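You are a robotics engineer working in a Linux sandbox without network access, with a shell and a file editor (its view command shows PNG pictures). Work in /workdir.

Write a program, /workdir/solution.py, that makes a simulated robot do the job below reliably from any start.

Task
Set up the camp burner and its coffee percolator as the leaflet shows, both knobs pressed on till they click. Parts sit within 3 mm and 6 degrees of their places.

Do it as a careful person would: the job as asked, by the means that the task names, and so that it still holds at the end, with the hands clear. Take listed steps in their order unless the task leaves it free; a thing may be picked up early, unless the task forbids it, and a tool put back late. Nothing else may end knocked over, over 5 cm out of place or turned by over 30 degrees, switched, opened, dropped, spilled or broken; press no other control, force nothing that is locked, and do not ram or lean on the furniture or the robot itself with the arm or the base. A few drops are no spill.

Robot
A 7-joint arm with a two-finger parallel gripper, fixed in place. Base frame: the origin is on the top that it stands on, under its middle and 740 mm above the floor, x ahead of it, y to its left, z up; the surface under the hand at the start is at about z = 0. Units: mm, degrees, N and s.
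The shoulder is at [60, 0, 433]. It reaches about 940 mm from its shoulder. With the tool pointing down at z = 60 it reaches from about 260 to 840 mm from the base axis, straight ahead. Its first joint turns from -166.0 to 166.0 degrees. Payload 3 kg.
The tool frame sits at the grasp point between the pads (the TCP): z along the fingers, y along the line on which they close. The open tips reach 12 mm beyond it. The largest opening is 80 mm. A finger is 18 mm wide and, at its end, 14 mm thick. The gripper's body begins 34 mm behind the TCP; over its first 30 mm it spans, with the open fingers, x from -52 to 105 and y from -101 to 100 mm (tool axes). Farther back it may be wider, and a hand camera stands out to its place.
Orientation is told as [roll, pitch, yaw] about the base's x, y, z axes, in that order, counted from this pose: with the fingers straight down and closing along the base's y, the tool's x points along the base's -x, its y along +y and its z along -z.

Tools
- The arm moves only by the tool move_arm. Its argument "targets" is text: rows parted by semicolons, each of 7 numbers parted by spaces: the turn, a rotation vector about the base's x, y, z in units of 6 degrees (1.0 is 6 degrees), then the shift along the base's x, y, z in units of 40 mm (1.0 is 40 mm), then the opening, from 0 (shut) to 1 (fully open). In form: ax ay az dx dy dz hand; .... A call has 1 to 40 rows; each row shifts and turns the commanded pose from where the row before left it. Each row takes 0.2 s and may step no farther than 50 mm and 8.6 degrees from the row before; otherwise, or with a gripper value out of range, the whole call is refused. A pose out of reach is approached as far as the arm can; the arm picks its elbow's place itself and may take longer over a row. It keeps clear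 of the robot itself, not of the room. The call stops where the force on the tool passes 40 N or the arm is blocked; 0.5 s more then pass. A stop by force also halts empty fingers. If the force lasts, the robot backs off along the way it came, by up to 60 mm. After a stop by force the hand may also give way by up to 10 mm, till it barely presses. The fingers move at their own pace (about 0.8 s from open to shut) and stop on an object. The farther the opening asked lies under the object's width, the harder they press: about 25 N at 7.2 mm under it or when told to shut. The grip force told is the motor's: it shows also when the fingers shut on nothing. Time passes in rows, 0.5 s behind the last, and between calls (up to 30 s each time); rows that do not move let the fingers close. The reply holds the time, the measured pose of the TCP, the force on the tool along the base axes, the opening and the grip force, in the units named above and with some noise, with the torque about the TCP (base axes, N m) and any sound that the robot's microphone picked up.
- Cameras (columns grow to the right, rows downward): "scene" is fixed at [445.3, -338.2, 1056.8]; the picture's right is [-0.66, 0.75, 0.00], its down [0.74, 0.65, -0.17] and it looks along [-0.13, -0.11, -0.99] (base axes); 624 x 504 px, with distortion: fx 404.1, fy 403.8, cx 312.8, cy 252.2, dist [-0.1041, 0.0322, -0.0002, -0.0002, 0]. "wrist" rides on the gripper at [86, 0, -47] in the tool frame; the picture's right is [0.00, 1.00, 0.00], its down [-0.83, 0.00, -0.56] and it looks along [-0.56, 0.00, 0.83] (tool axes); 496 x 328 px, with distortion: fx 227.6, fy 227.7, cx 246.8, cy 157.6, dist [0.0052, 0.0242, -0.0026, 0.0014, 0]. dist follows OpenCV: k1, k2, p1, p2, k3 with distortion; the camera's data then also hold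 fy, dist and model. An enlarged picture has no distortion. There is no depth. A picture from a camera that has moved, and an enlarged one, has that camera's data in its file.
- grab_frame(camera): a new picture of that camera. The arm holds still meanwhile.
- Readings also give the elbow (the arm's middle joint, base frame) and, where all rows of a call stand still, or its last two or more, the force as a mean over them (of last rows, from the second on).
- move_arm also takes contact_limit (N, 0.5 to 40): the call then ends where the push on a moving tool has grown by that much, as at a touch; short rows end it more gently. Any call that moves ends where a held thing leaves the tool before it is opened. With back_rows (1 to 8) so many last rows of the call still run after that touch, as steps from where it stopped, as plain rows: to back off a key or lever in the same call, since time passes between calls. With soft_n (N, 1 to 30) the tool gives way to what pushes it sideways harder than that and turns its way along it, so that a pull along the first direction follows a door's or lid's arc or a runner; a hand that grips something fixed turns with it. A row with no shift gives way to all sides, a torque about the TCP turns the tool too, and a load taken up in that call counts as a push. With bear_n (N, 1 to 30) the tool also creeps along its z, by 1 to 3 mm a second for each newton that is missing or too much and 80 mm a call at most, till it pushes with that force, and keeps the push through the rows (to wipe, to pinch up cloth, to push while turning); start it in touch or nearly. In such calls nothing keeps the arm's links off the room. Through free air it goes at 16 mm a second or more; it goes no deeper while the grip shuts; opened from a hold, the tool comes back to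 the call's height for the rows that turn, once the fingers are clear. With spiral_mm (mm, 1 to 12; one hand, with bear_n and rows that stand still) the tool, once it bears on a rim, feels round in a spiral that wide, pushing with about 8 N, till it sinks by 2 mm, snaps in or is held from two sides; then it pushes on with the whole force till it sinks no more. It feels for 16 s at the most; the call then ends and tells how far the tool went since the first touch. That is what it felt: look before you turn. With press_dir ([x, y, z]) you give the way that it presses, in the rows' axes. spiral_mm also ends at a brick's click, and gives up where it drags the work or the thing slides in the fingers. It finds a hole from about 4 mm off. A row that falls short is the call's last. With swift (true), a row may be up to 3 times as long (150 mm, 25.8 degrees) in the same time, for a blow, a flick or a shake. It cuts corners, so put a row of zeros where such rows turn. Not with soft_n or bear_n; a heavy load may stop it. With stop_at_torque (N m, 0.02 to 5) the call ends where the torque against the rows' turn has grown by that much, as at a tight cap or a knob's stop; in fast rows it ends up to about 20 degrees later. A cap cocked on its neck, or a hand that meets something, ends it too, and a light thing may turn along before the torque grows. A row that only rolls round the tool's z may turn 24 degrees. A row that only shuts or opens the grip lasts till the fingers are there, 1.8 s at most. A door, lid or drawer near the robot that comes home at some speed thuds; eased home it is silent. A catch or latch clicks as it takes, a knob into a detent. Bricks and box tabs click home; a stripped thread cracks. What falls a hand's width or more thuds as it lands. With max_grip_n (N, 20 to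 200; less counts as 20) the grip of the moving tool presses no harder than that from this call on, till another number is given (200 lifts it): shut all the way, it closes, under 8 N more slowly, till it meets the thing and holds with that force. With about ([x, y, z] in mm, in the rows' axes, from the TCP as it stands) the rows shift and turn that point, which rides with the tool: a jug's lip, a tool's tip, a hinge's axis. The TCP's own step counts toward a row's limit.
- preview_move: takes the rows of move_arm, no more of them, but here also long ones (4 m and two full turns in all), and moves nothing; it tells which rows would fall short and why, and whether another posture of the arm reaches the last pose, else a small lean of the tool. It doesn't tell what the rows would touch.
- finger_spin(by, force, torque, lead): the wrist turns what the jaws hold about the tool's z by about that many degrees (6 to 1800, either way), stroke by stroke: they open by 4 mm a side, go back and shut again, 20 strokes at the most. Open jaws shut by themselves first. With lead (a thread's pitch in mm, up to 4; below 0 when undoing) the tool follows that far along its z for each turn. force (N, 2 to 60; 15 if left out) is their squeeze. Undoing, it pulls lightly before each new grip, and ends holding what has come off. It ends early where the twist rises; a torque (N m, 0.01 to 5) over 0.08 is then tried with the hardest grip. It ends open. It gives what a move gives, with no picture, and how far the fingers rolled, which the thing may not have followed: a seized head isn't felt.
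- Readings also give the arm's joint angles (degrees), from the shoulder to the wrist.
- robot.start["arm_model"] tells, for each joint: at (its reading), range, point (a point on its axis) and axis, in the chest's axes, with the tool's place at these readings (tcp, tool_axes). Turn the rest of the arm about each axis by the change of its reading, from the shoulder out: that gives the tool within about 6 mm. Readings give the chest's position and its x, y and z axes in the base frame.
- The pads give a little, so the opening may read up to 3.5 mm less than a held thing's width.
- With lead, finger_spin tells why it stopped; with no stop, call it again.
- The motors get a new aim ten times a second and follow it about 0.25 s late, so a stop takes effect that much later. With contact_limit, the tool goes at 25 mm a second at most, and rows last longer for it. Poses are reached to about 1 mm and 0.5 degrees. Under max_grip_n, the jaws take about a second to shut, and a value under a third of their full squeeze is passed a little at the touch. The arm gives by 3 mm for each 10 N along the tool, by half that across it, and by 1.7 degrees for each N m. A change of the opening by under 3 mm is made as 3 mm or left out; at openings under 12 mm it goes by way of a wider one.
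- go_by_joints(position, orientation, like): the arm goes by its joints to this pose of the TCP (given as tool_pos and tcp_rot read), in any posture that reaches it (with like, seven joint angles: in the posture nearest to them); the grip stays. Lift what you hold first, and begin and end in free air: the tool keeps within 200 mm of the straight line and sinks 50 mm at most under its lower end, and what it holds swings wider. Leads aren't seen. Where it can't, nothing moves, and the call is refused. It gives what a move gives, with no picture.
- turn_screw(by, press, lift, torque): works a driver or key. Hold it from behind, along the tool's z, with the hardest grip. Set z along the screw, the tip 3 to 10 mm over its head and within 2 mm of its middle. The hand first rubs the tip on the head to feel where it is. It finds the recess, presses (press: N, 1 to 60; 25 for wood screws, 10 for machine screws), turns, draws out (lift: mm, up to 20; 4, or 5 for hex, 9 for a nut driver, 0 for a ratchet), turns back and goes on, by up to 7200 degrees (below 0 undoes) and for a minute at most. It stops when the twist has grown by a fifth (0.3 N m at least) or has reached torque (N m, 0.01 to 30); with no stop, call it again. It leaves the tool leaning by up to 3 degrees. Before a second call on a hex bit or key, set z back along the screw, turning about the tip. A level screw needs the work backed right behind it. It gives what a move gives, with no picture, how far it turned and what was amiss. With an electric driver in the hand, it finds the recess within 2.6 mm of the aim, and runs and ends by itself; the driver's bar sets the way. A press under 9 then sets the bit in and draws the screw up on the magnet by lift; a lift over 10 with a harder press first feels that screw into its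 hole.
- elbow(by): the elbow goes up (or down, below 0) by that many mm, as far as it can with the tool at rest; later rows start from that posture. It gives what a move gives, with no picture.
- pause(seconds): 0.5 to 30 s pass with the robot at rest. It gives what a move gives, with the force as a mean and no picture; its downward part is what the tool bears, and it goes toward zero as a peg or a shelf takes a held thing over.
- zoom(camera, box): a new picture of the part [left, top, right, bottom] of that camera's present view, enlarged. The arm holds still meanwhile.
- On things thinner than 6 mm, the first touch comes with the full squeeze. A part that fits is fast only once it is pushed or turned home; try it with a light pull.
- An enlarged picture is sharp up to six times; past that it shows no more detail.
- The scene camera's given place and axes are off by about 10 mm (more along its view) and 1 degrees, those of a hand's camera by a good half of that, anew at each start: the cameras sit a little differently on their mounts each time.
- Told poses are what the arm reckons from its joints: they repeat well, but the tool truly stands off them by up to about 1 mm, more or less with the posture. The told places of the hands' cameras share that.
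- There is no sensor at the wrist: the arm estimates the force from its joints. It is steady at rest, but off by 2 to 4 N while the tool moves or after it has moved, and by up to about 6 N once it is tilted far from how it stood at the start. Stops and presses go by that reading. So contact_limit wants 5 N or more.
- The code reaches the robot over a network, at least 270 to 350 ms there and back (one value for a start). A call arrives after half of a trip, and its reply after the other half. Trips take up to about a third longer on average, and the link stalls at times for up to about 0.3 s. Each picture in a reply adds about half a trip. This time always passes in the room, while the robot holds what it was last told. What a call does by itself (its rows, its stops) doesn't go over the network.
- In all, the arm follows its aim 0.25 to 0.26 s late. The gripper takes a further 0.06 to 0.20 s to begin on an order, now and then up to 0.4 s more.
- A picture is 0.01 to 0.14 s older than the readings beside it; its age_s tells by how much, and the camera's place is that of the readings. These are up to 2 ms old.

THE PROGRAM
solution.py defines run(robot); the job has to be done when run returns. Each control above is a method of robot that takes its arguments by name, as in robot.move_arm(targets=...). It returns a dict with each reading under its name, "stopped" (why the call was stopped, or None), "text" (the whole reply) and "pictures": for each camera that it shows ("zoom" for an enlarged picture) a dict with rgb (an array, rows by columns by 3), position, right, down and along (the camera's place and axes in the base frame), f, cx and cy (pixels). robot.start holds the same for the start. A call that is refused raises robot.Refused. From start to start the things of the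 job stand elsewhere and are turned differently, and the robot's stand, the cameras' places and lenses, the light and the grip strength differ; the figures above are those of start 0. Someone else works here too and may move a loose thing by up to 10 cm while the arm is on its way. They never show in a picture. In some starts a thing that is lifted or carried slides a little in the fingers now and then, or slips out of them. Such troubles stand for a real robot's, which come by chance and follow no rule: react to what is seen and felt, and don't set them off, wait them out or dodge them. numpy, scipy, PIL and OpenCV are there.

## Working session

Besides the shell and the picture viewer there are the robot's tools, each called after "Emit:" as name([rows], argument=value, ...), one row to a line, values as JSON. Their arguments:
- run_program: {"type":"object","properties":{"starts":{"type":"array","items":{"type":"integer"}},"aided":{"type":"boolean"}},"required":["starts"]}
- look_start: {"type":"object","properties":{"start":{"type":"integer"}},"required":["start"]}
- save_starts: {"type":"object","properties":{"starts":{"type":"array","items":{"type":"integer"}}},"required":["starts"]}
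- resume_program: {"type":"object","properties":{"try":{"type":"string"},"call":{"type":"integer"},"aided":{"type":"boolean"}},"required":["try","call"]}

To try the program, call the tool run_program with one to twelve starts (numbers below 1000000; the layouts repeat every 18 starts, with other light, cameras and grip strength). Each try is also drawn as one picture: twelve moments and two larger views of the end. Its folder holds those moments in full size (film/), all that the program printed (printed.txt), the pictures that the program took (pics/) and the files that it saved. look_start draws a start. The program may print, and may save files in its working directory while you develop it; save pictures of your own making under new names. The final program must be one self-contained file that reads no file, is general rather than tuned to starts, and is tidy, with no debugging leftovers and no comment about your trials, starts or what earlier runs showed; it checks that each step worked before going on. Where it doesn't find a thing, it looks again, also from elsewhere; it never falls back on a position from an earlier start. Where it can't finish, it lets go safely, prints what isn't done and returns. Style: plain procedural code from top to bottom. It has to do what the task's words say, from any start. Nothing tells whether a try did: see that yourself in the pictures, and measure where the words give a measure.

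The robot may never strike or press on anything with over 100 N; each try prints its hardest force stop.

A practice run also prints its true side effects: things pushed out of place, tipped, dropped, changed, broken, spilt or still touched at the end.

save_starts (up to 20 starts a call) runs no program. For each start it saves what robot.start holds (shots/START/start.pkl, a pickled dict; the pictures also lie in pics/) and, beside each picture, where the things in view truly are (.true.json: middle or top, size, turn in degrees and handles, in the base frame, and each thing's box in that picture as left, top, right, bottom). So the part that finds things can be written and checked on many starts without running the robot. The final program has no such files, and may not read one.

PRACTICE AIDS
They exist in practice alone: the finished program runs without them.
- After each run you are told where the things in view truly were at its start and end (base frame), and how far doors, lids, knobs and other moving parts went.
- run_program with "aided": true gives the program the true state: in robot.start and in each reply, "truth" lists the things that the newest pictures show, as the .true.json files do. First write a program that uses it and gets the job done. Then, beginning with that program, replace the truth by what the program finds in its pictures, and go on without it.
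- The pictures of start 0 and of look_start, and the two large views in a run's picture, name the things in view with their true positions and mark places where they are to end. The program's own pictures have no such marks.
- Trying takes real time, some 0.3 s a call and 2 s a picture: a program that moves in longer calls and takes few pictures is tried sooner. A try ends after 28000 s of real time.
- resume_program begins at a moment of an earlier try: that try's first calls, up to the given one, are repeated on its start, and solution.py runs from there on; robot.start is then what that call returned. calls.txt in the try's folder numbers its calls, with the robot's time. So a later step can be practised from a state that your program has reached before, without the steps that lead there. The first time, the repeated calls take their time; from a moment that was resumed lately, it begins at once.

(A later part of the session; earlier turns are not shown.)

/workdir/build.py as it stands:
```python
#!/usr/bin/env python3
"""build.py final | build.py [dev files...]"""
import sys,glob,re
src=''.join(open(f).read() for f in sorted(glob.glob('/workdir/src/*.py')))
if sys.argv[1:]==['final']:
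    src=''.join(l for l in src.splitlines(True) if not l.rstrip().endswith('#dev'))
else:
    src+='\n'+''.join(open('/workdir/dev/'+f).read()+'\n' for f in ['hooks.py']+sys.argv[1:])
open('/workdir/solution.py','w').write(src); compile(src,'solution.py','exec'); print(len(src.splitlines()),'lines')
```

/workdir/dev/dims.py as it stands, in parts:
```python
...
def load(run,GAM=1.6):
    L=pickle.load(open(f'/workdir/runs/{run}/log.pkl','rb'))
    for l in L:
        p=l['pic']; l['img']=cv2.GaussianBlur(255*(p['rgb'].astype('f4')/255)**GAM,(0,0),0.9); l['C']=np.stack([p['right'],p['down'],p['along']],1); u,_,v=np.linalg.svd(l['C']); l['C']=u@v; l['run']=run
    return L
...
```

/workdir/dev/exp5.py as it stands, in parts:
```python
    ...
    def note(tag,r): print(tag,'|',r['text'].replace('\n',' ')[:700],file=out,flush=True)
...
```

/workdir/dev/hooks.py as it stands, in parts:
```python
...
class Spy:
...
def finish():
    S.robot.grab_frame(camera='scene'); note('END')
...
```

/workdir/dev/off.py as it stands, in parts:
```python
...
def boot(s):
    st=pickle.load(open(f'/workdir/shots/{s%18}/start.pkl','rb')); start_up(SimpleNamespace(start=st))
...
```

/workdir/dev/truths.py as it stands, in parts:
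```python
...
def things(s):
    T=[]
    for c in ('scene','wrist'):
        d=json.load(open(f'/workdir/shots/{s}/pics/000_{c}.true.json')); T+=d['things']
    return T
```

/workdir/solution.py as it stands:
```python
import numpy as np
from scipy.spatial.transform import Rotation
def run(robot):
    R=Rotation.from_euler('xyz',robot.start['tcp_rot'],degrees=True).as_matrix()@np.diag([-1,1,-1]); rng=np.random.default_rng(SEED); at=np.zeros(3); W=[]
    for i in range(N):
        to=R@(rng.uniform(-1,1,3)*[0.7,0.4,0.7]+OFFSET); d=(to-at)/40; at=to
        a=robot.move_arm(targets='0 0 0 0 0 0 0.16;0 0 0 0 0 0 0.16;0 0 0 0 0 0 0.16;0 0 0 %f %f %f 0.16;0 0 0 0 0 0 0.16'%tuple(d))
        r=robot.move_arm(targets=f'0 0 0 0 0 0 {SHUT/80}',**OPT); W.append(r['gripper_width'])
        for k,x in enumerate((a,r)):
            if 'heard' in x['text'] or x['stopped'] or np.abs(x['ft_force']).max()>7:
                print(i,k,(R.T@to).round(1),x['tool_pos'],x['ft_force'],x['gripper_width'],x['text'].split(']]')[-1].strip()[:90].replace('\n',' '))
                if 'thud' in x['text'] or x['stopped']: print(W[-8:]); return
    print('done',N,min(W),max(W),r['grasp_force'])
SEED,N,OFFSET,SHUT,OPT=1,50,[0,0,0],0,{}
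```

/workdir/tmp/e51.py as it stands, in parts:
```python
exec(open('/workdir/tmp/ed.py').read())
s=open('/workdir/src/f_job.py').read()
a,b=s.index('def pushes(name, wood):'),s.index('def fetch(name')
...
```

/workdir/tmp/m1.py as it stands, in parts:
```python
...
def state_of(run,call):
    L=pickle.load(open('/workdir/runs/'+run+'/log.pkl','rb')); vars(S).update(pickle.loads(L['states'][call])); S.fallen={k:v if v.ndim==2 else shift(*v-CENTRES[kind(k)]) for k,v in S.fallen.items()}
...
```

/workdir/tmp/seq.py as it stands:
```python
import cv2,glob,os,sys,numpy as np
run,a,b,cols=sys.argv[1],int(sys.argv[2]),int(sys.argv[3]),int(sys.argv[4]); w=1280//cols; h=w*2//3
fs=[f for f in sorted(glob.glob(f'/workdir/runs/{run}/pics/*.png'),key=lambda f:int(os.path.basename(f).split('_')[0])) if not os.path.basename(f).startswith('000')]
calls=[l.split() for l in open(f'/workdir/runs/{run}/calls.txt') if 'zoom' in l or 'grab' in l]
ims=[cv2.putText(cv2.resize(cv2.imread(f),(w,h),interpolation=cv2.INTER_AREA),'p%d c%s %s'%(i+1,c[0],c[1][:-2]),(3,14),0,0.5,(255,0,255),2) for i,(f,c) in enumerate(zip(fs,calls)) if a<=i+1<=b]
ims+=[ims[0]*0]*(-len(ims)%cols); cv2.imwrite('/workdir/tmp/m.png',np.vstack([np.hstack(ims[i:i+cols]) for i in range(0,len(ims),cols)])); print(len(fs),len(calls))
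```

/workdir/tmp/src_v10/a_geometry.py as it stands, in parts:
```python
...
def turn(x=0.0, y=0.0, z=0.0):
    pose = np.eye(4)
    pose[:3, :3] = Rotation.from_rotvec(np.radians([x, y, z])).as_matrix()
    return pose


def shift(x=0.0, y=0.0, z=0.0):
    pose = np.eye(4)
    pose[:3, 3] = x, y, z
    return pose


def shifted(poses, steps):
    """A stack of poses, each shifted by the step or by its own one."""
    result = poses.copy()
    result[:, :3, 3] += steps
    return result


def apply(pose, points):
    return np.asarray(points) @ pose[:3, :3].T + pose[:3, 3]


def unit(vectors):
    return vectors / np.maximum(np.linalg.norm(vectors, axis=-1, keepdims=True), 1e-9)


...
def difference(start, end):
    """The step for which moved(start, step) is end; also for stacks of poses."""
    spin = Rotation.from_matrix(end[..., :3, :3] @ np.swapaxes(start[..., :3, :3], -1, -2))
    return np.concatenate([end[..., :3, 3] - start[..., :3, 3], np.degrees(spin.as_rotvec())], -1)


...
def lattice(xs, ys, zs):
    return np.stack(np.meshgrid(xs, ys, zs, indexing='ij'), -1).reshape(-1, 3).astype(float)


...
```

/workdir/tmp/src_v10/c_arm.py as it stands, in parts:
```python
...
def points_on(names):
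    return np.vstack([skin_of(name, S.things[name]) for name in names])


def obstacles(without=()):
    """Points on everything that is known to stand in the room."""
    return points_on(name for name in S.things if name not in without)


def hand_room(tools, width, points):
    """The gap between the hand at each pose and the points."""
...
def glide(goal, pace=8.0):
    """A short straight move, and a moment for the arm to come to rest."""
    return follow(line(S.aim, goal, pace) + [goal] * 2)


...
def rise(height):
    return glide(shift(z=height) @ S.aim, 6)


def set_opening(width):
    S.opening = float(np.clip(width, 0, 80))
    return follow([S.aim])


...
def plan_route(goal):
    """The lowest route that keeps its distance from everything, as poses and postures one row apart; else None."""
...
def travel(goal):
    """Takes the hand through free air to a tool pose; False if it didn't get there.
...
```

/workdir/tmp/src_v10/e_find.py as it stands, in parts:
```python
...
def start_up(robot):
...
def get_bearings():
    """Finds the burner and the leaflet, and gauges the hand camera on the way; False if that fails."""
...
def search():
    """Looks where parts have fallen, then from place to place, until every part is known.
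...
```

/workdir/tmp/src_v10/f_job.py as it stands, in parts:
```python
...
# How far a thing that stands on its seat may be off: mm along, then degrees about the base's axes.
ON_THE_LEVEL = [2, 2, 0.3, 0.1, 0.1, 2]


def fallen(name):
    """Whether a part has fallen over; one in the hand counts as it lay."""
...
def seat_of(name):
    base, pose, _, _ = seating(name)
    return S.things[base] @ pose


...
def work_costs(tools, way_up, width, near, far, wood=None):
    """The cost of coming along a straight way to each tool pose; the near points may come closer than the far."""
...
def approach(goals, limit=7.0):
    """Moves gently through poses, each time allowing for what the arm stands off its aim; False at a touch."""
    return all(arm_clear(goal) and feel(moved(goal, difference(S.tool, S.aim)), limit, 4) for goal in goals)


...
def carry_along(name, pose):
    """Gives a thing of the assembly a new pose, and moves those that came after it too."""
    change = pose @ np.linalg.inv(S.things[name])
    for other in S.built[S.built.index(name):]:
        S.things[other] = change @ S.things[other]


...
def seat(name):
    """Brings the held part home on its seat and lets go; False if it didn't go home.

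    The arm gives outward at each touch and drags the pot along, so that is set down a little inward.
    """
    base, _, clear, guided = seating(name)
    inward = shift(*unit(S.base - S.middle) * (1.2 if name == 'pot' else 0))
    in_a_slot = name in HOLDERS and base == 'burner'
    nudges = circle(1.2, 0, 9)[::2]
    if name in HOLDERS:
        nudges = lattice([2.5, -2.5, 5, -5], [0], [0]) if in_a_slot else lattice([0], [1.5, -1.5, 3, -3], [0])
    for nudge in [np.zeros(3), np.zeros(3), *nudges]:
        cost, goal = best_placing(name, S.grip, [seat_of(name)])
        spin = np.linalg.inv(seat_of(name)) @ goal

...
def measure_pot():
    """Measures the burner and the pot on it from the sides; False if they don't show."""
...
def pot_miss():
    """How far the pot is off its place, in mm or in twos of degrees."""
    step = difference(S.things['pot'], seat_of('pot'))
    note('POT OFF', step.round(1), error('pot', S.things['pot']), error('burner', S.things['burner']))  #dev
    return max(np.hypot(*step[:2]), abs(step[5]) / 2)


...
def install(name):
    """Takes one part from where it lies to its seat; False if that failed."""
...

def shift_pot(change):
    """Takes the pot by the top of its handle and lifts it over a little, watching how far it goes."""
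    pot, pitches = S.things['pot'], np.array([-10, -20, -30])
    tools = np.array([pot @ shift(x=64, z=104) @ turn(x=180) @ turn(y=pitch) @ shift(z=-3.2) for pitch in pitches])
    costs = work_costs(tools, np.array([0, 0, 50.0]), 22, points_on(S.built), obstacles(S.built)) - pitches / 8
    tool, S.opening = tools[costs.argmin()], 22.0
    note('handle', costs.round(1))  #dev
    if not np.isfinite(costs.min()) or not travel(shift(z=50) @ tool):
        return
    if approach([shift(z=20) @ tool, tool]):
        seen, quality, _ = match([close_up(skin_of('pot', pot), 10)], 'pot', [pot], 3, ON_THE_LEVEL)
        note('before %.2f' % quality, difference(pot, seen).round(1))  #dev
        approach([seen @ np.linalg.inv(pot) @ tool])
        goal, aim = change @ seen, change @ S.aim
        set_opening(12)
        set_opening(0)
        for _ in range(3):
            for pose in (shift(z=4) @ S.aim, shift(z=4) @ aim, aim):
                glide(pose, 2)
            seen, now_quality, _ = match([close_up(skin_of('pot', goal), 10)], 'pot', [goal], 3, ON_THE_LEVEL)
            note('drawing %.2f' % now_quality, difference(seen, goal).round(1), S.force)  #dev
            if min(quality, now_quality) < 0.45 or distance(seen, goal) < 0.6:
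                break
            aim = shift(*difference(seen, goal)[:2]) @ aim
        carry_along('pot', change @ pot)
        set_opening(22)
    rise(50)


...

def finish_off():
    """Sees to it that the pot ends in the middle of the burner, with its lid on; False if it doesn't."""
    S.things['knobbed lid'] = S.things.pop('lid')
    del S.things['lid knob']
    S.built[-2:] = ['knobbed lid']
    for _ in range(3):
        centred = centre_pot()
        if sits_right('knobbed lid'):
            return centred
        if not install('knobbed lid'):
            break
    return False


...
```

```bash
cd /workdir && cat > tmp/e4.py <<'E'
s=open('/workdir/src/f_job.py').read()
a=s.index('def shift_pot(change):'); b=s.index('def finish_off():')
s=s[:a]+'''def pot_nudges():
    """Ways to push the pot toward its place, the best first: the shut hand's pose at the end, and the way back."""
    place, turns = seat_of('pot'), lattice(range(-45, 46, 15), range(-40, 41, 20), (44, 52))
    x, y, _ = apply(np.linalg.inv(place), S.things['pot'][:3, 3])
    sides = np.array([place @ turn(z=np.degrees(np.arctan2(y, x)) + aside) for aside in turns[:, 0]])
    tools = sides @ [shift(x=46.4, z=30) @ turn(z=180 + yaw) @ DOWN @ turn(y=-lean) @ shift(9, -14 * np.sign(yaw), -12)
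                     for _, yaw, lean in turns]
    ways = sides[:, :3, 0]
    costs = work_costs(shifted(tools, 7 * ways), 30 * ways, 0, points_on(S.built), obstacles(S.built))
    rest = np.vstack([points_on(name for name in S.built if name != 'pot'), apply(place, OFF_THE_WALL)])
    costs += np.where(hand_room(tools, 0, rest) > 5, (turns[:, 0] / 20) ** 2 + (turns[:, 1] / 40) ** 2, np.inf)
    return [(tools[index], ways[index]) for index in np.argsort(costs) if np.isfinite(costs[index])]


def nudge_pot(beyond):
    """Pushes the pot to its place, low on its wall so that it doesn't tip; False if the hand can't get there.

    The supports give and spring back, so the fingertips go some mm beyond where the wall belongs.
    """
    set_opening(0)
    for tool, way in pot_nudges()[:3]:
        note('NUDGE', beyond, way.round(2), tool[:3, 2].round(2))  #dev
        if travel(shift(*37 * way) @ tool):
            approach([shift(*gap * way) @ tool for gap in (15, 5, -beyond)])
            note('nudged', difference(tool, S.tool).round(1), S.force)  #dev
            return glide(shift(*37 * way) @ tool, 3)
    return False


def centre_pot():
    """Brings the pot, which the later steps may have dragged, back to its place; False if it isn't seen there."""
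    beyond, before = 0.5, None
    for leeway in (1.6, 1.6, 1.8, 2, 2.2, 2.4, np.inf):
        if not measure_pot():
            return False
        miss, offset = pot_miss(), difference(seat_of('pot'), S.things['pot'])[:2]
        if before is not None:
            beyond += np.clip(offset @ unit(before), -1.5, 1.2)
        if not leeway < np.linalg.norm(offset) < 8 or not nudge_pot(min(beyond, 4)):
            return miss < 2.8
        before = offset


'''+s[b:]
s=s.replace("ON_THE_LEVEL = [2, 2, 0.3, 0.1, 0.1, 2]\n","""ON_THE_LEVEL = [2, 2, 0.3, 0.1, 0.1, 2]
# What the hand keeps off when it nudges the pot: the handle, the spout and the upper wall.
OFF_THE_WALL = SKINS['pot'][(np.hypot(*SKINS['pot'][:, :2].T) > 49) | (SKINS['pot'][:, 2] > 60)]
""")
s=s.replace("(1.2 if name == 'pot' else 0)","(0.6 if name == 'pot' else 0)")
open('/workdir/src/f_job.py','w').write(s)
E
python3 tmp/e4.py; cat > tmp/r3.py <<'E'
exec(open('/workdir/tmp/m1.py').read())
boot(0); seen=set()
for yaw in (-40,40):
    t=shift(x=46.4, z=30) @ turn(z=180 + yaw) @ DOWN @ turn(y=-44) @ shift(9, -14 * np.sign(yaw), -12); print(np.hypot(*apply(t,lattice((-9,9),(-14,14),[12]))[:,:2].T).round(1))
for r in sorted(glob.glob('/workdir/runs/06[67]_*')):
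    s=int(r[-3:])
    if s%18 in seen: continue
    seen.add(s%18); P=pickle.load(open(r+'/log.pkl','rb')); state_of(os.path.basename(r),max(P['states'])); out=''; S.aim=S.tool; S.width=0
    far=unit(S.middle-S.base)
    for a in range(-180,180,30):
        d=turn(z=a)[:3,:3]@far; carry_along('pot',shift(*2.5*d)@seat_of('pot')); n=pot_nudges()
        ok=[x for x in n[:2] if plan_route(shift(*37*x[1])@x[0]) is not None]
        out+=' %2d'%np.degrees(np.arccos(min(1,ok[0][1]@d))).round() if ok else '  R' if n else '  -'
    print('%2d:'%(s%18),out)
E
timeout 280 python3 tmp/r3.py
```

```text
[46.4 35.6 56.9 48.5]
[35.6 46.4 48.5 56.9]
11:  45  - 45 15  0  0  0 15 15 30 15 15
12:  45 15 15  0  0  0 15 30  -  -  -  -
13:  45 15 15  0  0  0  0 15 15 30  -  -
14:  30 15 15  0  0  0 15 15 45  -  - 45
15:  45 15  0  0  0  0  0 15 15 30  -  -
16:  45 15 15 15  0  0  0 15 15 30  -  -
17:  45 15 15  0  0  0  0 30  -  -  -  -
 0:  45 15 15 15  0  0 15 15 15 30  -  -
 1:  30 15 15  0  0  0 15 30  -  -  - 45
 2:  30 15 15  0  0  0 15 30  -  -  - 45
 3:  45  - 45 15  0  0 15 15 15 30 15 15
 4:  45 15  0  0  0  0  0 15 15 30  -  -
 5:  45 15  0  0  0  0  0 15 15 30  -  -
 6:  30 15 15  0  0  0 15 30  -  -  - 45
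 7:  45 15  0  0  0  0  0 15 15 30  -  -
 8:   -  - 30 15  0  0  0 15 15 30  -  -
 9:  45 15  0 15  0  0 15 15 15 30  -  -
10:  45 15  0 15  0  0 15 15 15 30  -  -
```

```bash
cd /workdir && sed -i 's/shift(9, -14 \* np.sign(yaw), -12)/shift(9, 14 * np.sign(yaw), -12)/' src/f_job.py tmp/r3.py && timeout 280 python3 tmp/r3.py
```

```text
[67.9 46.4 75.5 56.9]
[46.4 67.9 56.9 75.5]
11:  30  0 30 15  0  0  0  0  0 15 30 15
12:  30 15  0  0  0  0  0 30  -  -  -  -
13:  45 15  0  0  0  0  0  0  0 15 30  -
14:  15 15  0  0  0  0  0 15 45  -  - 45
15:  30  0  0  0  0  0  0  0  0 15 30  -
16:  30  0 15  0  0  0  0  0  0 15 30  -
17:  30 15  0  0  0  0 15 30  -  -  -  -
 0:  30  0 15 15  0  0  0  0  0 15 30  -
 1:  15 15  0  0  0  0 15 30  -  -  - 45
 2:  15 15  0  0  0  0  0 15 45  -  - 45
 3:  45  - 30 15  0  0  0  0  0 15 30 15
 4:  30 15 15  0  0  0  0  0  0 15 30  -
 5:  30 15  0  0  0  0  0  0  0 15 30  -
 6:  15 15  0  0  0  0  0 30  -  -  - 45
 7:  30 15  0 15  0  0  0  0  0 15 30  -
 8:  30  0 30 15  0  0  0  0  0 15 30  -
 9:  30  0  0  0  0  0  0  0  0 15 30  -
10:  30  0  0  0  0  0  0  0  0 15 30  -
```

```bash
cd /workdir && cat > dev/job10.py <<'E'
@guarded
def run(robot):
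    robot=Spy(robot); start_up(robot); get_bearings(); search()
    S.tabletop = Delaunay([pose[:2, 3] for name, pose in S.things.items() if name not in ('stand', 'robot')]+ list(apply(S.things['leaflet'], [(-200, 0, 0), (200, 0, 0)])[:, :2]))
    def aim(a,r):
        d=S.things['burner'][:3,:3].T@turn(z=a)[:3,:3]@unit(S.middle-S.base)*r; SEATS['pot']=('burner',shift(d[0],d[1],78),10,0)
    aim(0,2.8)
    if not all(install(n) for n in ('support 1','support 2','support 3','pot','lid')): return
    for a,r in ((0,0),(110,2.3)):
        aim(a,r); note('AIM',a,r); note('CENTRED',centre_pot())
    rise(60); finish()
E
./build.py job10.py; python3 tmp/seq.py 069_start177 50 85 9
```

```text
2119 lines
132 132
```

View /workdir/tmp/m.png

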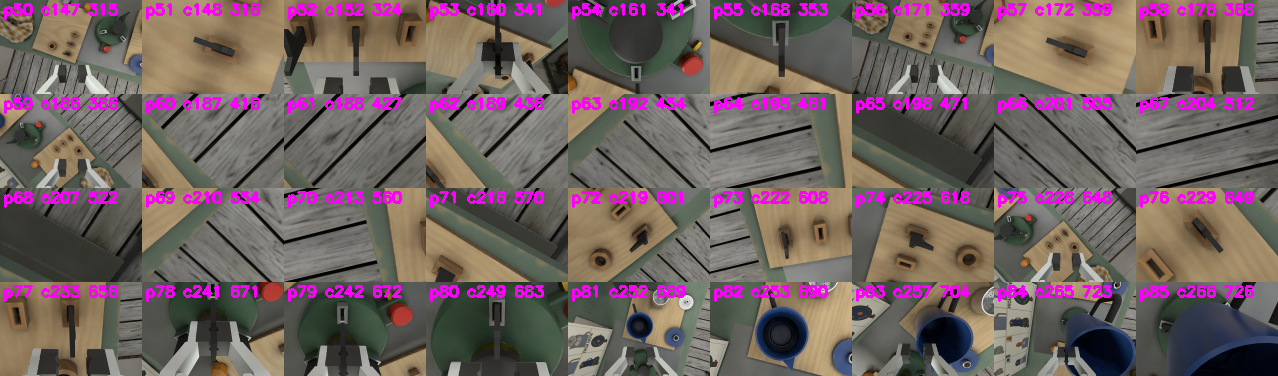

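Emit:
run_program(starts=[2,4,7,12], aided=true)

```text
start 2: the program ran to its end; ended at 563 s after 249 calls; force stops 0; side effects: none; picture: runs/072_start2/film.png
truly, at the start (base frame, mm): camp burner middle [459.0, -204.0, 24.0], turned 4.0 degrees; burner head middle [200.0, -123.0, 21.0], turned 91.0 degrees; burner cap middle [209.0, -366.0, 13.0], turned -39.0 degrees; pot support middle [280.0, -321.0, 35.0], turned 0.0 degrees; pot support middle [280.0, -271.0, 35.0], turned 0.0 degrees; pot support middle [280.0, -221.0, 35.0], turned 0.0 degrees; coffee pot middle [650.0, -164.0, 68.0], turned 33.0 degrees; pump stem middle [287.0, -136.0, 68.0], turned 0.0 degrees; coffee basket middle [790.0, -223.0, 27.0], turned 3.0 degrees; spreader plate middle [800.0, -310.0, 14.0], turned -175.0 degrees; pot lid middle [620.0, -345.0, 19.0], turned -40.0 degrees; gas knob middle [146.0, -147.0, 16.0], turned -107.0 degrees; lid knob middle [277.0, -73.0, 18.0], turned 22.0 degrees; percolator leaflet middle [396.0, 88.0, 133.0], turned -1.0 degrees; coffee pot board middle [699.0, -232.0, 4.0], turned 3.0 degrees; burner board middle [222.0, -222.0, 12.0], turned 0.0 degrees
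truly, at the end (base frame, mm): camp burner middle [459.0, -204.0, 24.0], turned 4.0 degrees; burner head middle [200.0, -123.0, 21.0], turned 91.0 degrees; burner cap middle [209.0, -366.0, 13.0], turned -39.0 degrees; pot support middle [496.0, -203.0, 61.0], turned -26.0 degrees; pot support middle [422.0, -210.0, 61.0], turned -146.0 degrees; pot support middle [454.0, -142.0, 61.0], turned 94.0 degrees; coffee pot middle [469.0, -183.0, 138.0], turned 4.0 degrees; pump stem middle [377.0, -316.0, 60.0], turned -15.0 degrees; coffee basket middle [790.0, -223.0, 27.0], turned 3.0 degrees; spreader plate middle [800.0, -310.0, 14.0], turned -175.0 degrees; pot lid middle [458.0, -185.0, 203.0], turned -157.0 degrees; gas knob middle [146.0, -147.0, 16.0], turned -107.0 degrees; lid knob middle [277.0, -73.0, 18.0], turned 21.0 degrees; percolator leaflet middle [396.0, 88.0, 133.0], turned -1.0 degrees; burner board middle [222.0, -222.0, 12.0], turned 0.0 degrees; coffee pot board middle [699.0, -232.0, 4.0], turned 3.0 degrees

start 4: the program ran to its end; ended at 1582 s after 530 calls; force stops 0; side effects: none; picture: runs/072_start4/film.png
truly, at the start (base frame, mm): camp burner middle [455.0, -215.0, 24.0], turned 131.0 degrees; burner head middle [681.0, -468.0, 21.0], turned 89.0 degrees; burner cap middle [725.0, -388.0, 16.0], turned 148.0 degrees; pot support middle [671.0, -277.0, 35.0], turned 130.0 degrees; pot support middle [633.0, -309.0, 35.0], turned 130.0 degrees; pot support middle [595.0, -341.0, 35.0], turned 130.0 degrees; coffee pot middle [278.0, -137.0, 68.0], turned 165.0 degrees; pump stem middle [462.0, -426.0, 64.0], turned 49.0 degrees; coffee basket middle [227.0, 6.0, 27.0], turned 135.0 degrees; spreader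 plate middle [260.0, 138.0, 10.0], turned -155.0 degrees; pot lid middle [391.0, -45.0, 19.0], turned 135.0 degrees; gas knob middle [737.0, -307.0, 16.0], turned 30.0 degrees; lid knob middle [582.0, -515.0, 21.0], turned -9.0 degrees; coffee pot board middle [296.0, -55.0, 4.0], turned 135.0 degrees; burner board middle [632.0, -385.0, 12.0], turned 130.0 degrees; percolator leaflet middle [184.0, -394.0, 133.0], turned 122.0 degrees
truly, at the end (base frame, mm): camp burner middle [455.0, -215.0, 24.0], turned 131.0 degrees; burner head middle [681.0, -468.0, 21.0], turned 89.0 degrees; burner cap middle [725.0, -388.0, 16.0], turned 148.0 degrees; pot support middle [433.0, -184.0, 61.0], turned 101.0 degrees; pot support middle [483.0, -240.0, 61.0], turned -19.0 degrees; pot support middle [410.0, -254.0, 61.0], turned -139.0 degrees; coffee pot middle [436.0, -216.0, 138.0], turned 132.0 degrees; pump stem middle [463.0, -426.0, 64.0], turned 49.0 degrees; coffee basket middle [227.0, 6.0, 27.0], turned 135.0 degrees; spreader plate middle [260.0, 138.0, 10.0], turned -155.0 degrees; pot lid middle [444.0, -224.0, 203.0], turned 117.0 degrees; gas knob middle [737.0, -307.0, 16.0], turned 30.0 degrees; lid knob middle [582.0, -515.0, 21.0], turned -9.0 degrees; burner board middle [632.0, -385.0, 12.0], turned 130.0 degrees; percolator leaflet middle [184.0, -394.0, 133.0], turned 122.0 degrees; coffee pot board middle [296.0, -55.0, 4.0], turned 135.0 degrees
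The support slipped out of the fingers; looking for it again.

start 7: the program ran to its end; ended at 819 s after 308 calls; force stops 0; side effects: none; picture: runs/072_start7/film.png
truly, at the start (base frame, mm): camp burner middle [483.0, -184.0, 24.0], turned 133.0 degrees; burner head middle [701.0, -440.0, 21.0], turned 61.0 degrees; burner cap middle [671.0, -169.0, 13.0], turned 121.0 degrees; pot support middle [688.0, -243.0, 35.0], turned 135.0 degrees; pot support middle [652.0, -278.0, 35.0], turned 135.0 degrees; pot support middle [616.0, -313.0, 35.0], turned 135.0 degrees; coffee pot middle [313.0, -102.0, 68.0], turned 165.0 degrees; pump stem middle [550.0, -314.0, 68.0], turned 136.0 degrees; coffee basket middle [262.0, 42.0, 27.0], turned 135.0 degrees; spreader plate middle [344.0, 165.0, 13.0], turned 57.0 degrees; pot lid middle [426.0, -9.0, 19.0], turned 135.0 degrees; gas knob middle [618.0, -437.0, 16.0], turned -37.0 degrees; lid knob middle [834.0, -325.0, 18.0], turned -112.0 degrees; coffee pot board middle [331.0, -20.0, 4.0], turned 135.0 degrees
truly, at the end (base frame, mm): camp burner middle [483.0, -184.0, 24.0], turned 133.0 degrees; burner head middle [701.0, -440.0, 21.0], turned 61.0 degrees; burner cap middle [671.0, -169.0, 13.0], turned 121.0 degrees; pot support middle [460.0, -154.0, 61.0], turned 104.0 degrees; pot support middle [511.0, -208.0, 61.0], turned -16.0 degrees; pot support middle [438.0, -225.0, 61.0], turned -137.0 degrees; coffee pot middle [463.0, -186.0, 138.0], turned 132.0 degrees; pump stem middle [550.0, -314.0, 68.0], turned 136.0 degrees; coffee basket middle [262.0, 42.0, 27.0], turned 135.0 degrees; spreader plate middle [344.0, 165.0, 13.0], turned 57.0 degrees; pot lid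 middle [471.0, -194.0, 203.0], turned 102.0 degrees; gas knob middle [618.0, -437.0, 16.0], turned -37.0 degrees; lid knob middle [834.0, -325.0, 18.0], turned -112.0 degrees; percolator leaflet middle [293.0, -439.0, 133.0], turned 153.0 degrees; burner board middle [657.0, -354.0, 12.0], turned 135.0 degrees; coffee pot board middle [331.0, -20.0, 4.0], turned 135.0 degrees
The support didn't come up in the fingers; looking for it again.

start 12: the program ran to its end; ended at 576 s after 240 calls; force stops 0; side effects: none; picture: runs/072_start12/film.png
truly, at the start (base frame, mm): camp burner middle [162.0, -493.0, 24.0], turned -50.0 degrees; burner head middle [109.0, -308.0, 21.0], turned 135.0 degrees; burner cap middle [-131.0, -339.0, 16.0], turned -62.0 degrees; pot support middle [-16.0, -438.0, 35.0], turned -47.0 degrees; pot support middle [21.0, -404.0, 35.0], turned -47.0 degrees; pot support middle [57.0, -370.0, 35.0], turned -47.0 degrees; coffee pot middle [364.0, -576.0, 68.0], turned -13.0 degrees; pump stem middle [56.0, -243.0, 68.0], turned 16.0 degrees; coffee basket middle [420.0, -717.0, 27.0], turned -43.0 degrees; spreader plate middle [303.0, -758.0, 14.0], turned 12.0 degrees; pot lid middle [230.0, -653.0, 19.0], turned -142.0 degrees; gas knob middle [-72.0, -305.0, 16.0], turned 172.0 degrees; lid knob middle [6.0, -191.0, 21.0], turned -35.0 degrees; percolator leaflet middle [423.0, -266.0, 133.0], turned -34.0 degrees; burner board middle [18.0, -328.0, 12.0], turned -47.0 degrees
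truly, at the end (base frame, mm): camp burner middle [162.0, -493.0, 24.0], turned -50.0 degrees; burner head middle [109.0, -308.0, 21.0], turned 135.0 degrees; burner cap middle [-131.0, -339.0, 16.0], turned -62.0 degrees; pot support middle [137.0, -467.0, 61.0], turned 160.0 degrees; pot support middle [210.0, -454.0, 61.0], turned 39.0 degrees; coffee pot middle [186.0, -489.0, 138.0], turned -48.0 degrees; pump stem middle [56.0, -243.0, 68.0], turned 16.0 degrees; coffee basket middle [420.0, -717.0, 27.0], turned -43.0 degrees; spreader plate middle [303.0, -758.0, 14.0], turned 12.0 degrees; pot lid middle [179.0, -482.0, 203.0], turned 170.0 degrees; gas knob middle [-72.0, -305.0, 16.0], turned 172.0 degrees; burner board middle [18.0, -328.0, 12.0], turned -47.0 degrees; percolator leaflet middle [423.0, -266.0, 133.0], turned -34.0 degrees; coffee pot board middle [350.0, -658.0, 4.0], turned -43.0 degrees
```

```bash
cd /workdir && grep "AIM\|NUDGE\|nudged\|POT OFF\|CENTRED" runs/072_start*/log.txt | cut -c1-220; wc -l src/*
```

```text
runs/072_start12/log.txt: 305.2  375 c142 p48 POT OFF [ 0.5 -0.2 -0.1  0.  -0.1 -0.1] err [ 0.2  0.8 -0.1] tilt 0/0 yaw 0 err [ 0.3 -0.2 -0.1] tilt 0/0 yaw -0
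runs/072_start12/log.txt: 355.1  422 c166 p54 AIM 0 0
runs/072_start12/log.txt: 380.6  444 c176 p57 POT OFF [-0.1  2.6 -0.2 -0.  -0.1 -0.1] err [ 0.2  0.5 -0. ] tilt 0/0 yaw 0 err [ 0.3 -0.3 -0.1] tilt 0/0 yaw 0
runs/072_start12/log.txt: 389.5  449 c177 p57 NUDGE 0.5 [ 0.04 -1.    0.  ] [-0.03  0.79 -0.62]
runs/072_start12/log.txt: 406.4  461 c183 p57 nudged [ 0.3  0.4 -0.4 -0.3 -0.1  0.2] [-1.5 -0.9  1.3]
runs/072_start12/log.txt: 433.2  487 c194 p60 POT OFF [ 0.   2.3 -0.2 -0.  -0.1 -0.7] err [0.2 0.  0. ] tilt 0/0 yaw -0 err [ 0.4 -0.3 -0.1] tilt 0/0 yaw 0
runs/072_start12/log.txt: 442.1  492 c195 p60 NUDGE 1.7 [-0.02 -1.    0.  ] [ 0.01  0.69 -0.72]
runs/072_start12/log.txt: 457.3  502 c200 p60 nudged [-0.2  1.3  0.2  0.  -0.   0.3] [-2.  -1.5  0.8]
runs/072_start12/log.txt: 484.3  528 c211 p63 POT OFF [ 0.2  1.5 -0.1  0.  -0.1 -0.7] err [-0.  -0.1 -0.1] tilt 0/0 yaw -0 err [ 0.3 -0.3 -0.1] tilt 0/0 yaw 0
runs/072_start12/log.txt: 484.3  528 c211 p63 CENTRED True
runs/072_start12/log.txt: 484.3  528 c211 p63 AIM 110 2.3
runs/072_start12/log.txt: 515.8  556 c221 p66 POT OFF [ 2.1  2.6 -0.2  0.  -0.1 -0.7] err [ 0.  -0.1  0. ] tilt 0/0 yaw -0 err [ 0.3 -0.4 -0.1] tilt 0/0 yaw 0
runs/072_start12/log.txt: 525.2  561 c222 p66 NUDGE 0.5 [-0.62 -0.78  0.  ] [ 0.43  0.54 -0.72]
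runs/072_start12/log.txt: 538.2  569 c227 p66 nudged [ 0.4 -0.2 -0.2 -0.3  0.2  0.4] [-2.3  0.1  1.8]
runs/072_start12/log.txt: 564.7  595 c238 p69 POT OFF [-0.5  0.5 -0.2  0.1 -0.1 -1.4] err [-0.3  0.   0.1] tilt 0/0 yaw -0 err [ 0.4 -0.5 -0.1] tilt 0/0 yaw 0
runs/072_start12/log.txt: 564.7  595 c238 p69 CENTRED True
runs/072_start2/log.txt: 342.7  411 c167 p53 POT OFF [ 0.5 -0.2  0.1 -0.  -0.   0.3] err [-0.8 -0.1 -0.1] tilt 0/0 yaw -0 err [-0.3  0.3  0. ] tilt 0/0 yaw 0
runs/072_start2/log.txt: 397.7  466 c192 p59 AIM 0 0
runs/072_start2/log.txt: 420.1  489 c202 p62 POT OFF [-2.1  1.3 -0.   0.1 -0.   0.6] err [-0.9 -0.2  0. ] tilt 0/0 yaw -1 err [-0.5  0.5  0. ] tilt 0/0 yaw 0
runs/072_start2/log.txt: 429.3  493 c203 p62 NUDGE 0.5 [ 0.86 -0.51 -0.  ] [-0.68  0.4  -0.61]
runs/072_start2/log.txt: 443.9  503 c208 p62 nudged [ 0.6 -0.1  0.2  0.3  0.2 -0.3] [ 1.3 -0.3  0.3]
runs/072_start2/log.txt: 470.0  528 c219 p65 POT OFF [-0.3  0.8 -0.2  0.1 -0.1  0.4] err [-0.6  0.2  0.3] tilt 0/0 yaw -0 err [-0.4  0.4  0. ] tilt 0/0 yaw 0
runs/072_start2/log.txt: 470.0  528 c219 p65 CENTRED True
runs/072_start2/log.txt: 470.0  528 c219 p65 AIM 110 2.3
runs/072_start2/log.txt: 502.3  556 c230 p68 POT OFF [-0.1  3.  -0.2  0.2 -0.   0.6] err [-0.5  0.4  0.2] tilt 0/0 yaw -0 err [-0.1  0.3  0. ] tilt 0/0 yaw 0
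runs/072_start2/log.txt: 511.7  561 c231 p68 NUDGE 0.5 [ 0.28 -0.96 -0.  ] [-0.41  0.56 -0.72]
runs/072_start2/log.txt: 525.6  570 c236 p68 nudged [-0.2  0.6 -0.5 -0.1 -0.2 -0.3] [-0.5 -2.1 -0.1]
runs/072_start2/log.txt: 551.5  596 c247 p71 POT OFF [ 0.5  0.8 -0.3  0.1 -0.   0.3] err [-1.1 -0.4  0.4] tilt 0/0 yaw -0 err [-0.3  0.4  0. ] tilt 0/0 yaw 0
runs/072_start2/log.txt: 551.5  596 c247 p71 CENTRED True
runs/072_start4/log.txt:1227.4 1569 c397 p130 POT OFF [ 0.2 -0.6  0.2  0.   0.1 -0.1] err [ 0.5 -0.5 -0.3] tilt 0/0 yaw -0 err [ 0.6  0.3 -0.2] tilt 0/0 yaw 1
runs/072_start4/log.txt:1281.7 1620 c421 p136 AIM 0 0
runs/072_start4/log.txt:1310.7 1644 c438 p139 POT OFF [-2.3  1.   0.   0.   0.  -0. ] err [ 0.7 -0.4 -0.2] tilt 0/0 yaw -0 err [ 0.6  0.5 -0.2] tilt 0/0 yaw 1
runs/072_start4/log.txt:1319.9 1648 c439 p139 NUDGE 0.5 [ 0.92 -0.39 -0.  ] [-0.64  0.27 -0.72]
runs/072_start4/log.txt:1329.2 1654 c444 p139 nudged [ 0.1  1.1 -0.6  0.4  0.3 -0. ] [3.1 3.7 1.3]
runs/072_start4/log.txt:1362.0 1679 c456 p142 POT OFF [ 0.5  0.8 -0.1 -0.   0.1 -1.2] err [ 0.6 -0.4 -0. ] tilt 0/0 yaw 0 err [ 0.6  0.5 -0.2] tilt 0/0 yaw 1
runs/072_start4/log.txt:1362.0 1679 c456 p142 CENTRED True
runs/072_start4/log.txt:1362.0 1679 c456 p142 AIM 110 2.3
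runs/072_start4/log.txt:1401.9 1708 c473 p145 POT OFF [ 0.9  2.9 -0.1 -0.   0.1 -1.2] err [ 0.6 -0.3 -0.1] tilt 0/0 yaw 0 err [ 0.7  0.4 -0.2] tilt 0/0 yaw 1
runs/072_start4/log.txt:1410.9 1711 c474 p145 NUDGE 0.5 [-0.3  -0.95  0.  ] [ 0.21  0.66 -0.72]
runs/072_start4/log.txt:1419.8 1718 c479 p145 nudged [ 0.4  0.3  0.1 -0.3  0.1  0. ] [-1.8 -1.3 -1.3]
runs/072_start4/log.txt:1449.7 1743 c490 p148 POT OFF [-2.2 -0.6 -0.1 -0.   0.2 -0.5] err [ 0.7  0.1 -0. ] tilt 0/0 yaw 0 err [ 0.6  0.3 -0.2] tilt 0/0 yaw 1
runs/072_start4/log.txt:1458.4 1747 c491 p148 NUDGE -0.6984530802995463 [ 0.97  0.25 -0.  ] [-0.69  0.06 -0.72]
runs/072_start4/log.txt:1469.6 1755 c496 p148 nudged [ 1.4  0.3  0.3 -0.2 -0.1 -0.1] [3.2 5.3 0.8]
runs/072_start4/log.txt:1502.6 1784 c508 p151 POT OFF [-1.9 -0.3 -0.1 -0.   0.2 -0.4] err [ 0.6  0.1 -0.1] tilt 0/0 yaw 0 err [ 0.7  0.6 -0.2] tilt 0/0 yaw 1
runs/072_start4/log.txt:1511.3 1789 c509 p151 NUDGE 0.5015469197004536 [ 0.99  0.16 -0.  ] [-0.68  0.13 -0.72]
runs/072_start4/log.txt:1522.4 1796 c514 p151 nudged [-0.9  0.7  0.  -0.  -0.1 -0.1] [2.9 3.1 1.2]
runs/072_start4/log.txt:1571.1 1836 c528 p154 POT OFF [-1.2  0.2  0.  -0.   0.3  0. ] err [ 0.7 -0.3 -0.2] tilt 0/0 yaw -0 err [ 0.6  0.5 -0.2] tilt 0/0 yaw 1
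runs/072_start4/log.txt:1571.1 1836 c528 p154 CENTRED True
runs/072_start7/log.txt: 573.2  680 c206 p67 POT OFF [ 0.3 -0.8 -0.1  0.1  0.  -0.2] err [ 0.8 -0.4  0. ] tilt 0/0 yaw 0 err [ 0.2  0.7 -0. ] tilt 0/0 yaw 0
runs/072_start7/log.txt: 622.3  723 c230 p73 AIM 0 0
runs/072_start7/log.txt: 644.1  743 c240 p76 POT OFF [-2.3  0.5 -0.3  0.   0.  -0.3] err [ 1.  -0.5  0.2] tilt 0/0 yaw -1 err [ 0.2  0.7 -0. ] tilt 0/0 yaw -0
runs/072_start7/log.txt: 653.0  747 c241 p76 NUDGE 0.5 [1.   0.06 0.  ] [-0.67  0.2  -0.72]
runs/072_start7/log.txt: 663.5  754 c246 p76 nudged [-0.5  0.3 -0.4 -0.2  0.1 -0.1] [ 1.  -0.3  1.5]
runs/072_start7/log.txt: 697.2  782 c258 p79 POT OFF [-0.8  0.3 -0.2  0.1  0.   0.3] err [ 0.7 -0.3  0.1] tilt 0/0 yaw -0 err [ 0.4  0.5 -0. ] tilt 0/0 yaw -0
runs/072_start7/log.txt: 697.2  782 c258 p79 CENTRED True
runs/072_start7/log.txt: 697.2  782 c258 p79 AIM 110 2.3
runs/072_start7/log.txt: 729.0  806 c268 p82 POT OFF [-0.6  2.7 -0.3  0.1  0.1  0.3] err [ 0.6 -0.4  0.2] tilt 0/0 yaw -0 err [ 0.3  0.6 -0. ] tilt 0/0 yaw -0
runs/072_start7/log.txt: 737.7  810 c269 p82 NUDGE 0.5 [-0.04 -1.   -0.  ] [-0.43  0.55 -0.72]
runs/072_start7/log.txt: 752.6  819 c274 p82 nudged [-0.7  0.3 -0.   0.3  0.2 -0.2] [-1.3 -2.1 -0.6]
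runs/072_start7/log.txt: 807.4  865 c306 p85 POT OFF [-0.7  0.9 -0.2  0.1  0.1  0.9] err [ 0.8 -0.4  0.1] tilt 0/0 yaw 0 err [ 0.3  0.8 -0. ] tilt 0/0 yaw 0
runs/072_start7/log.txt: 807.4  865 c306 p85 CENTRED True
    95 src/a_geometry.py
   210 src/b_models.py
   325 src/c_arm.py
   431 src/d_vision.py
   254 src/e_find.py
   727 src/f_job.py
  2042 total
```

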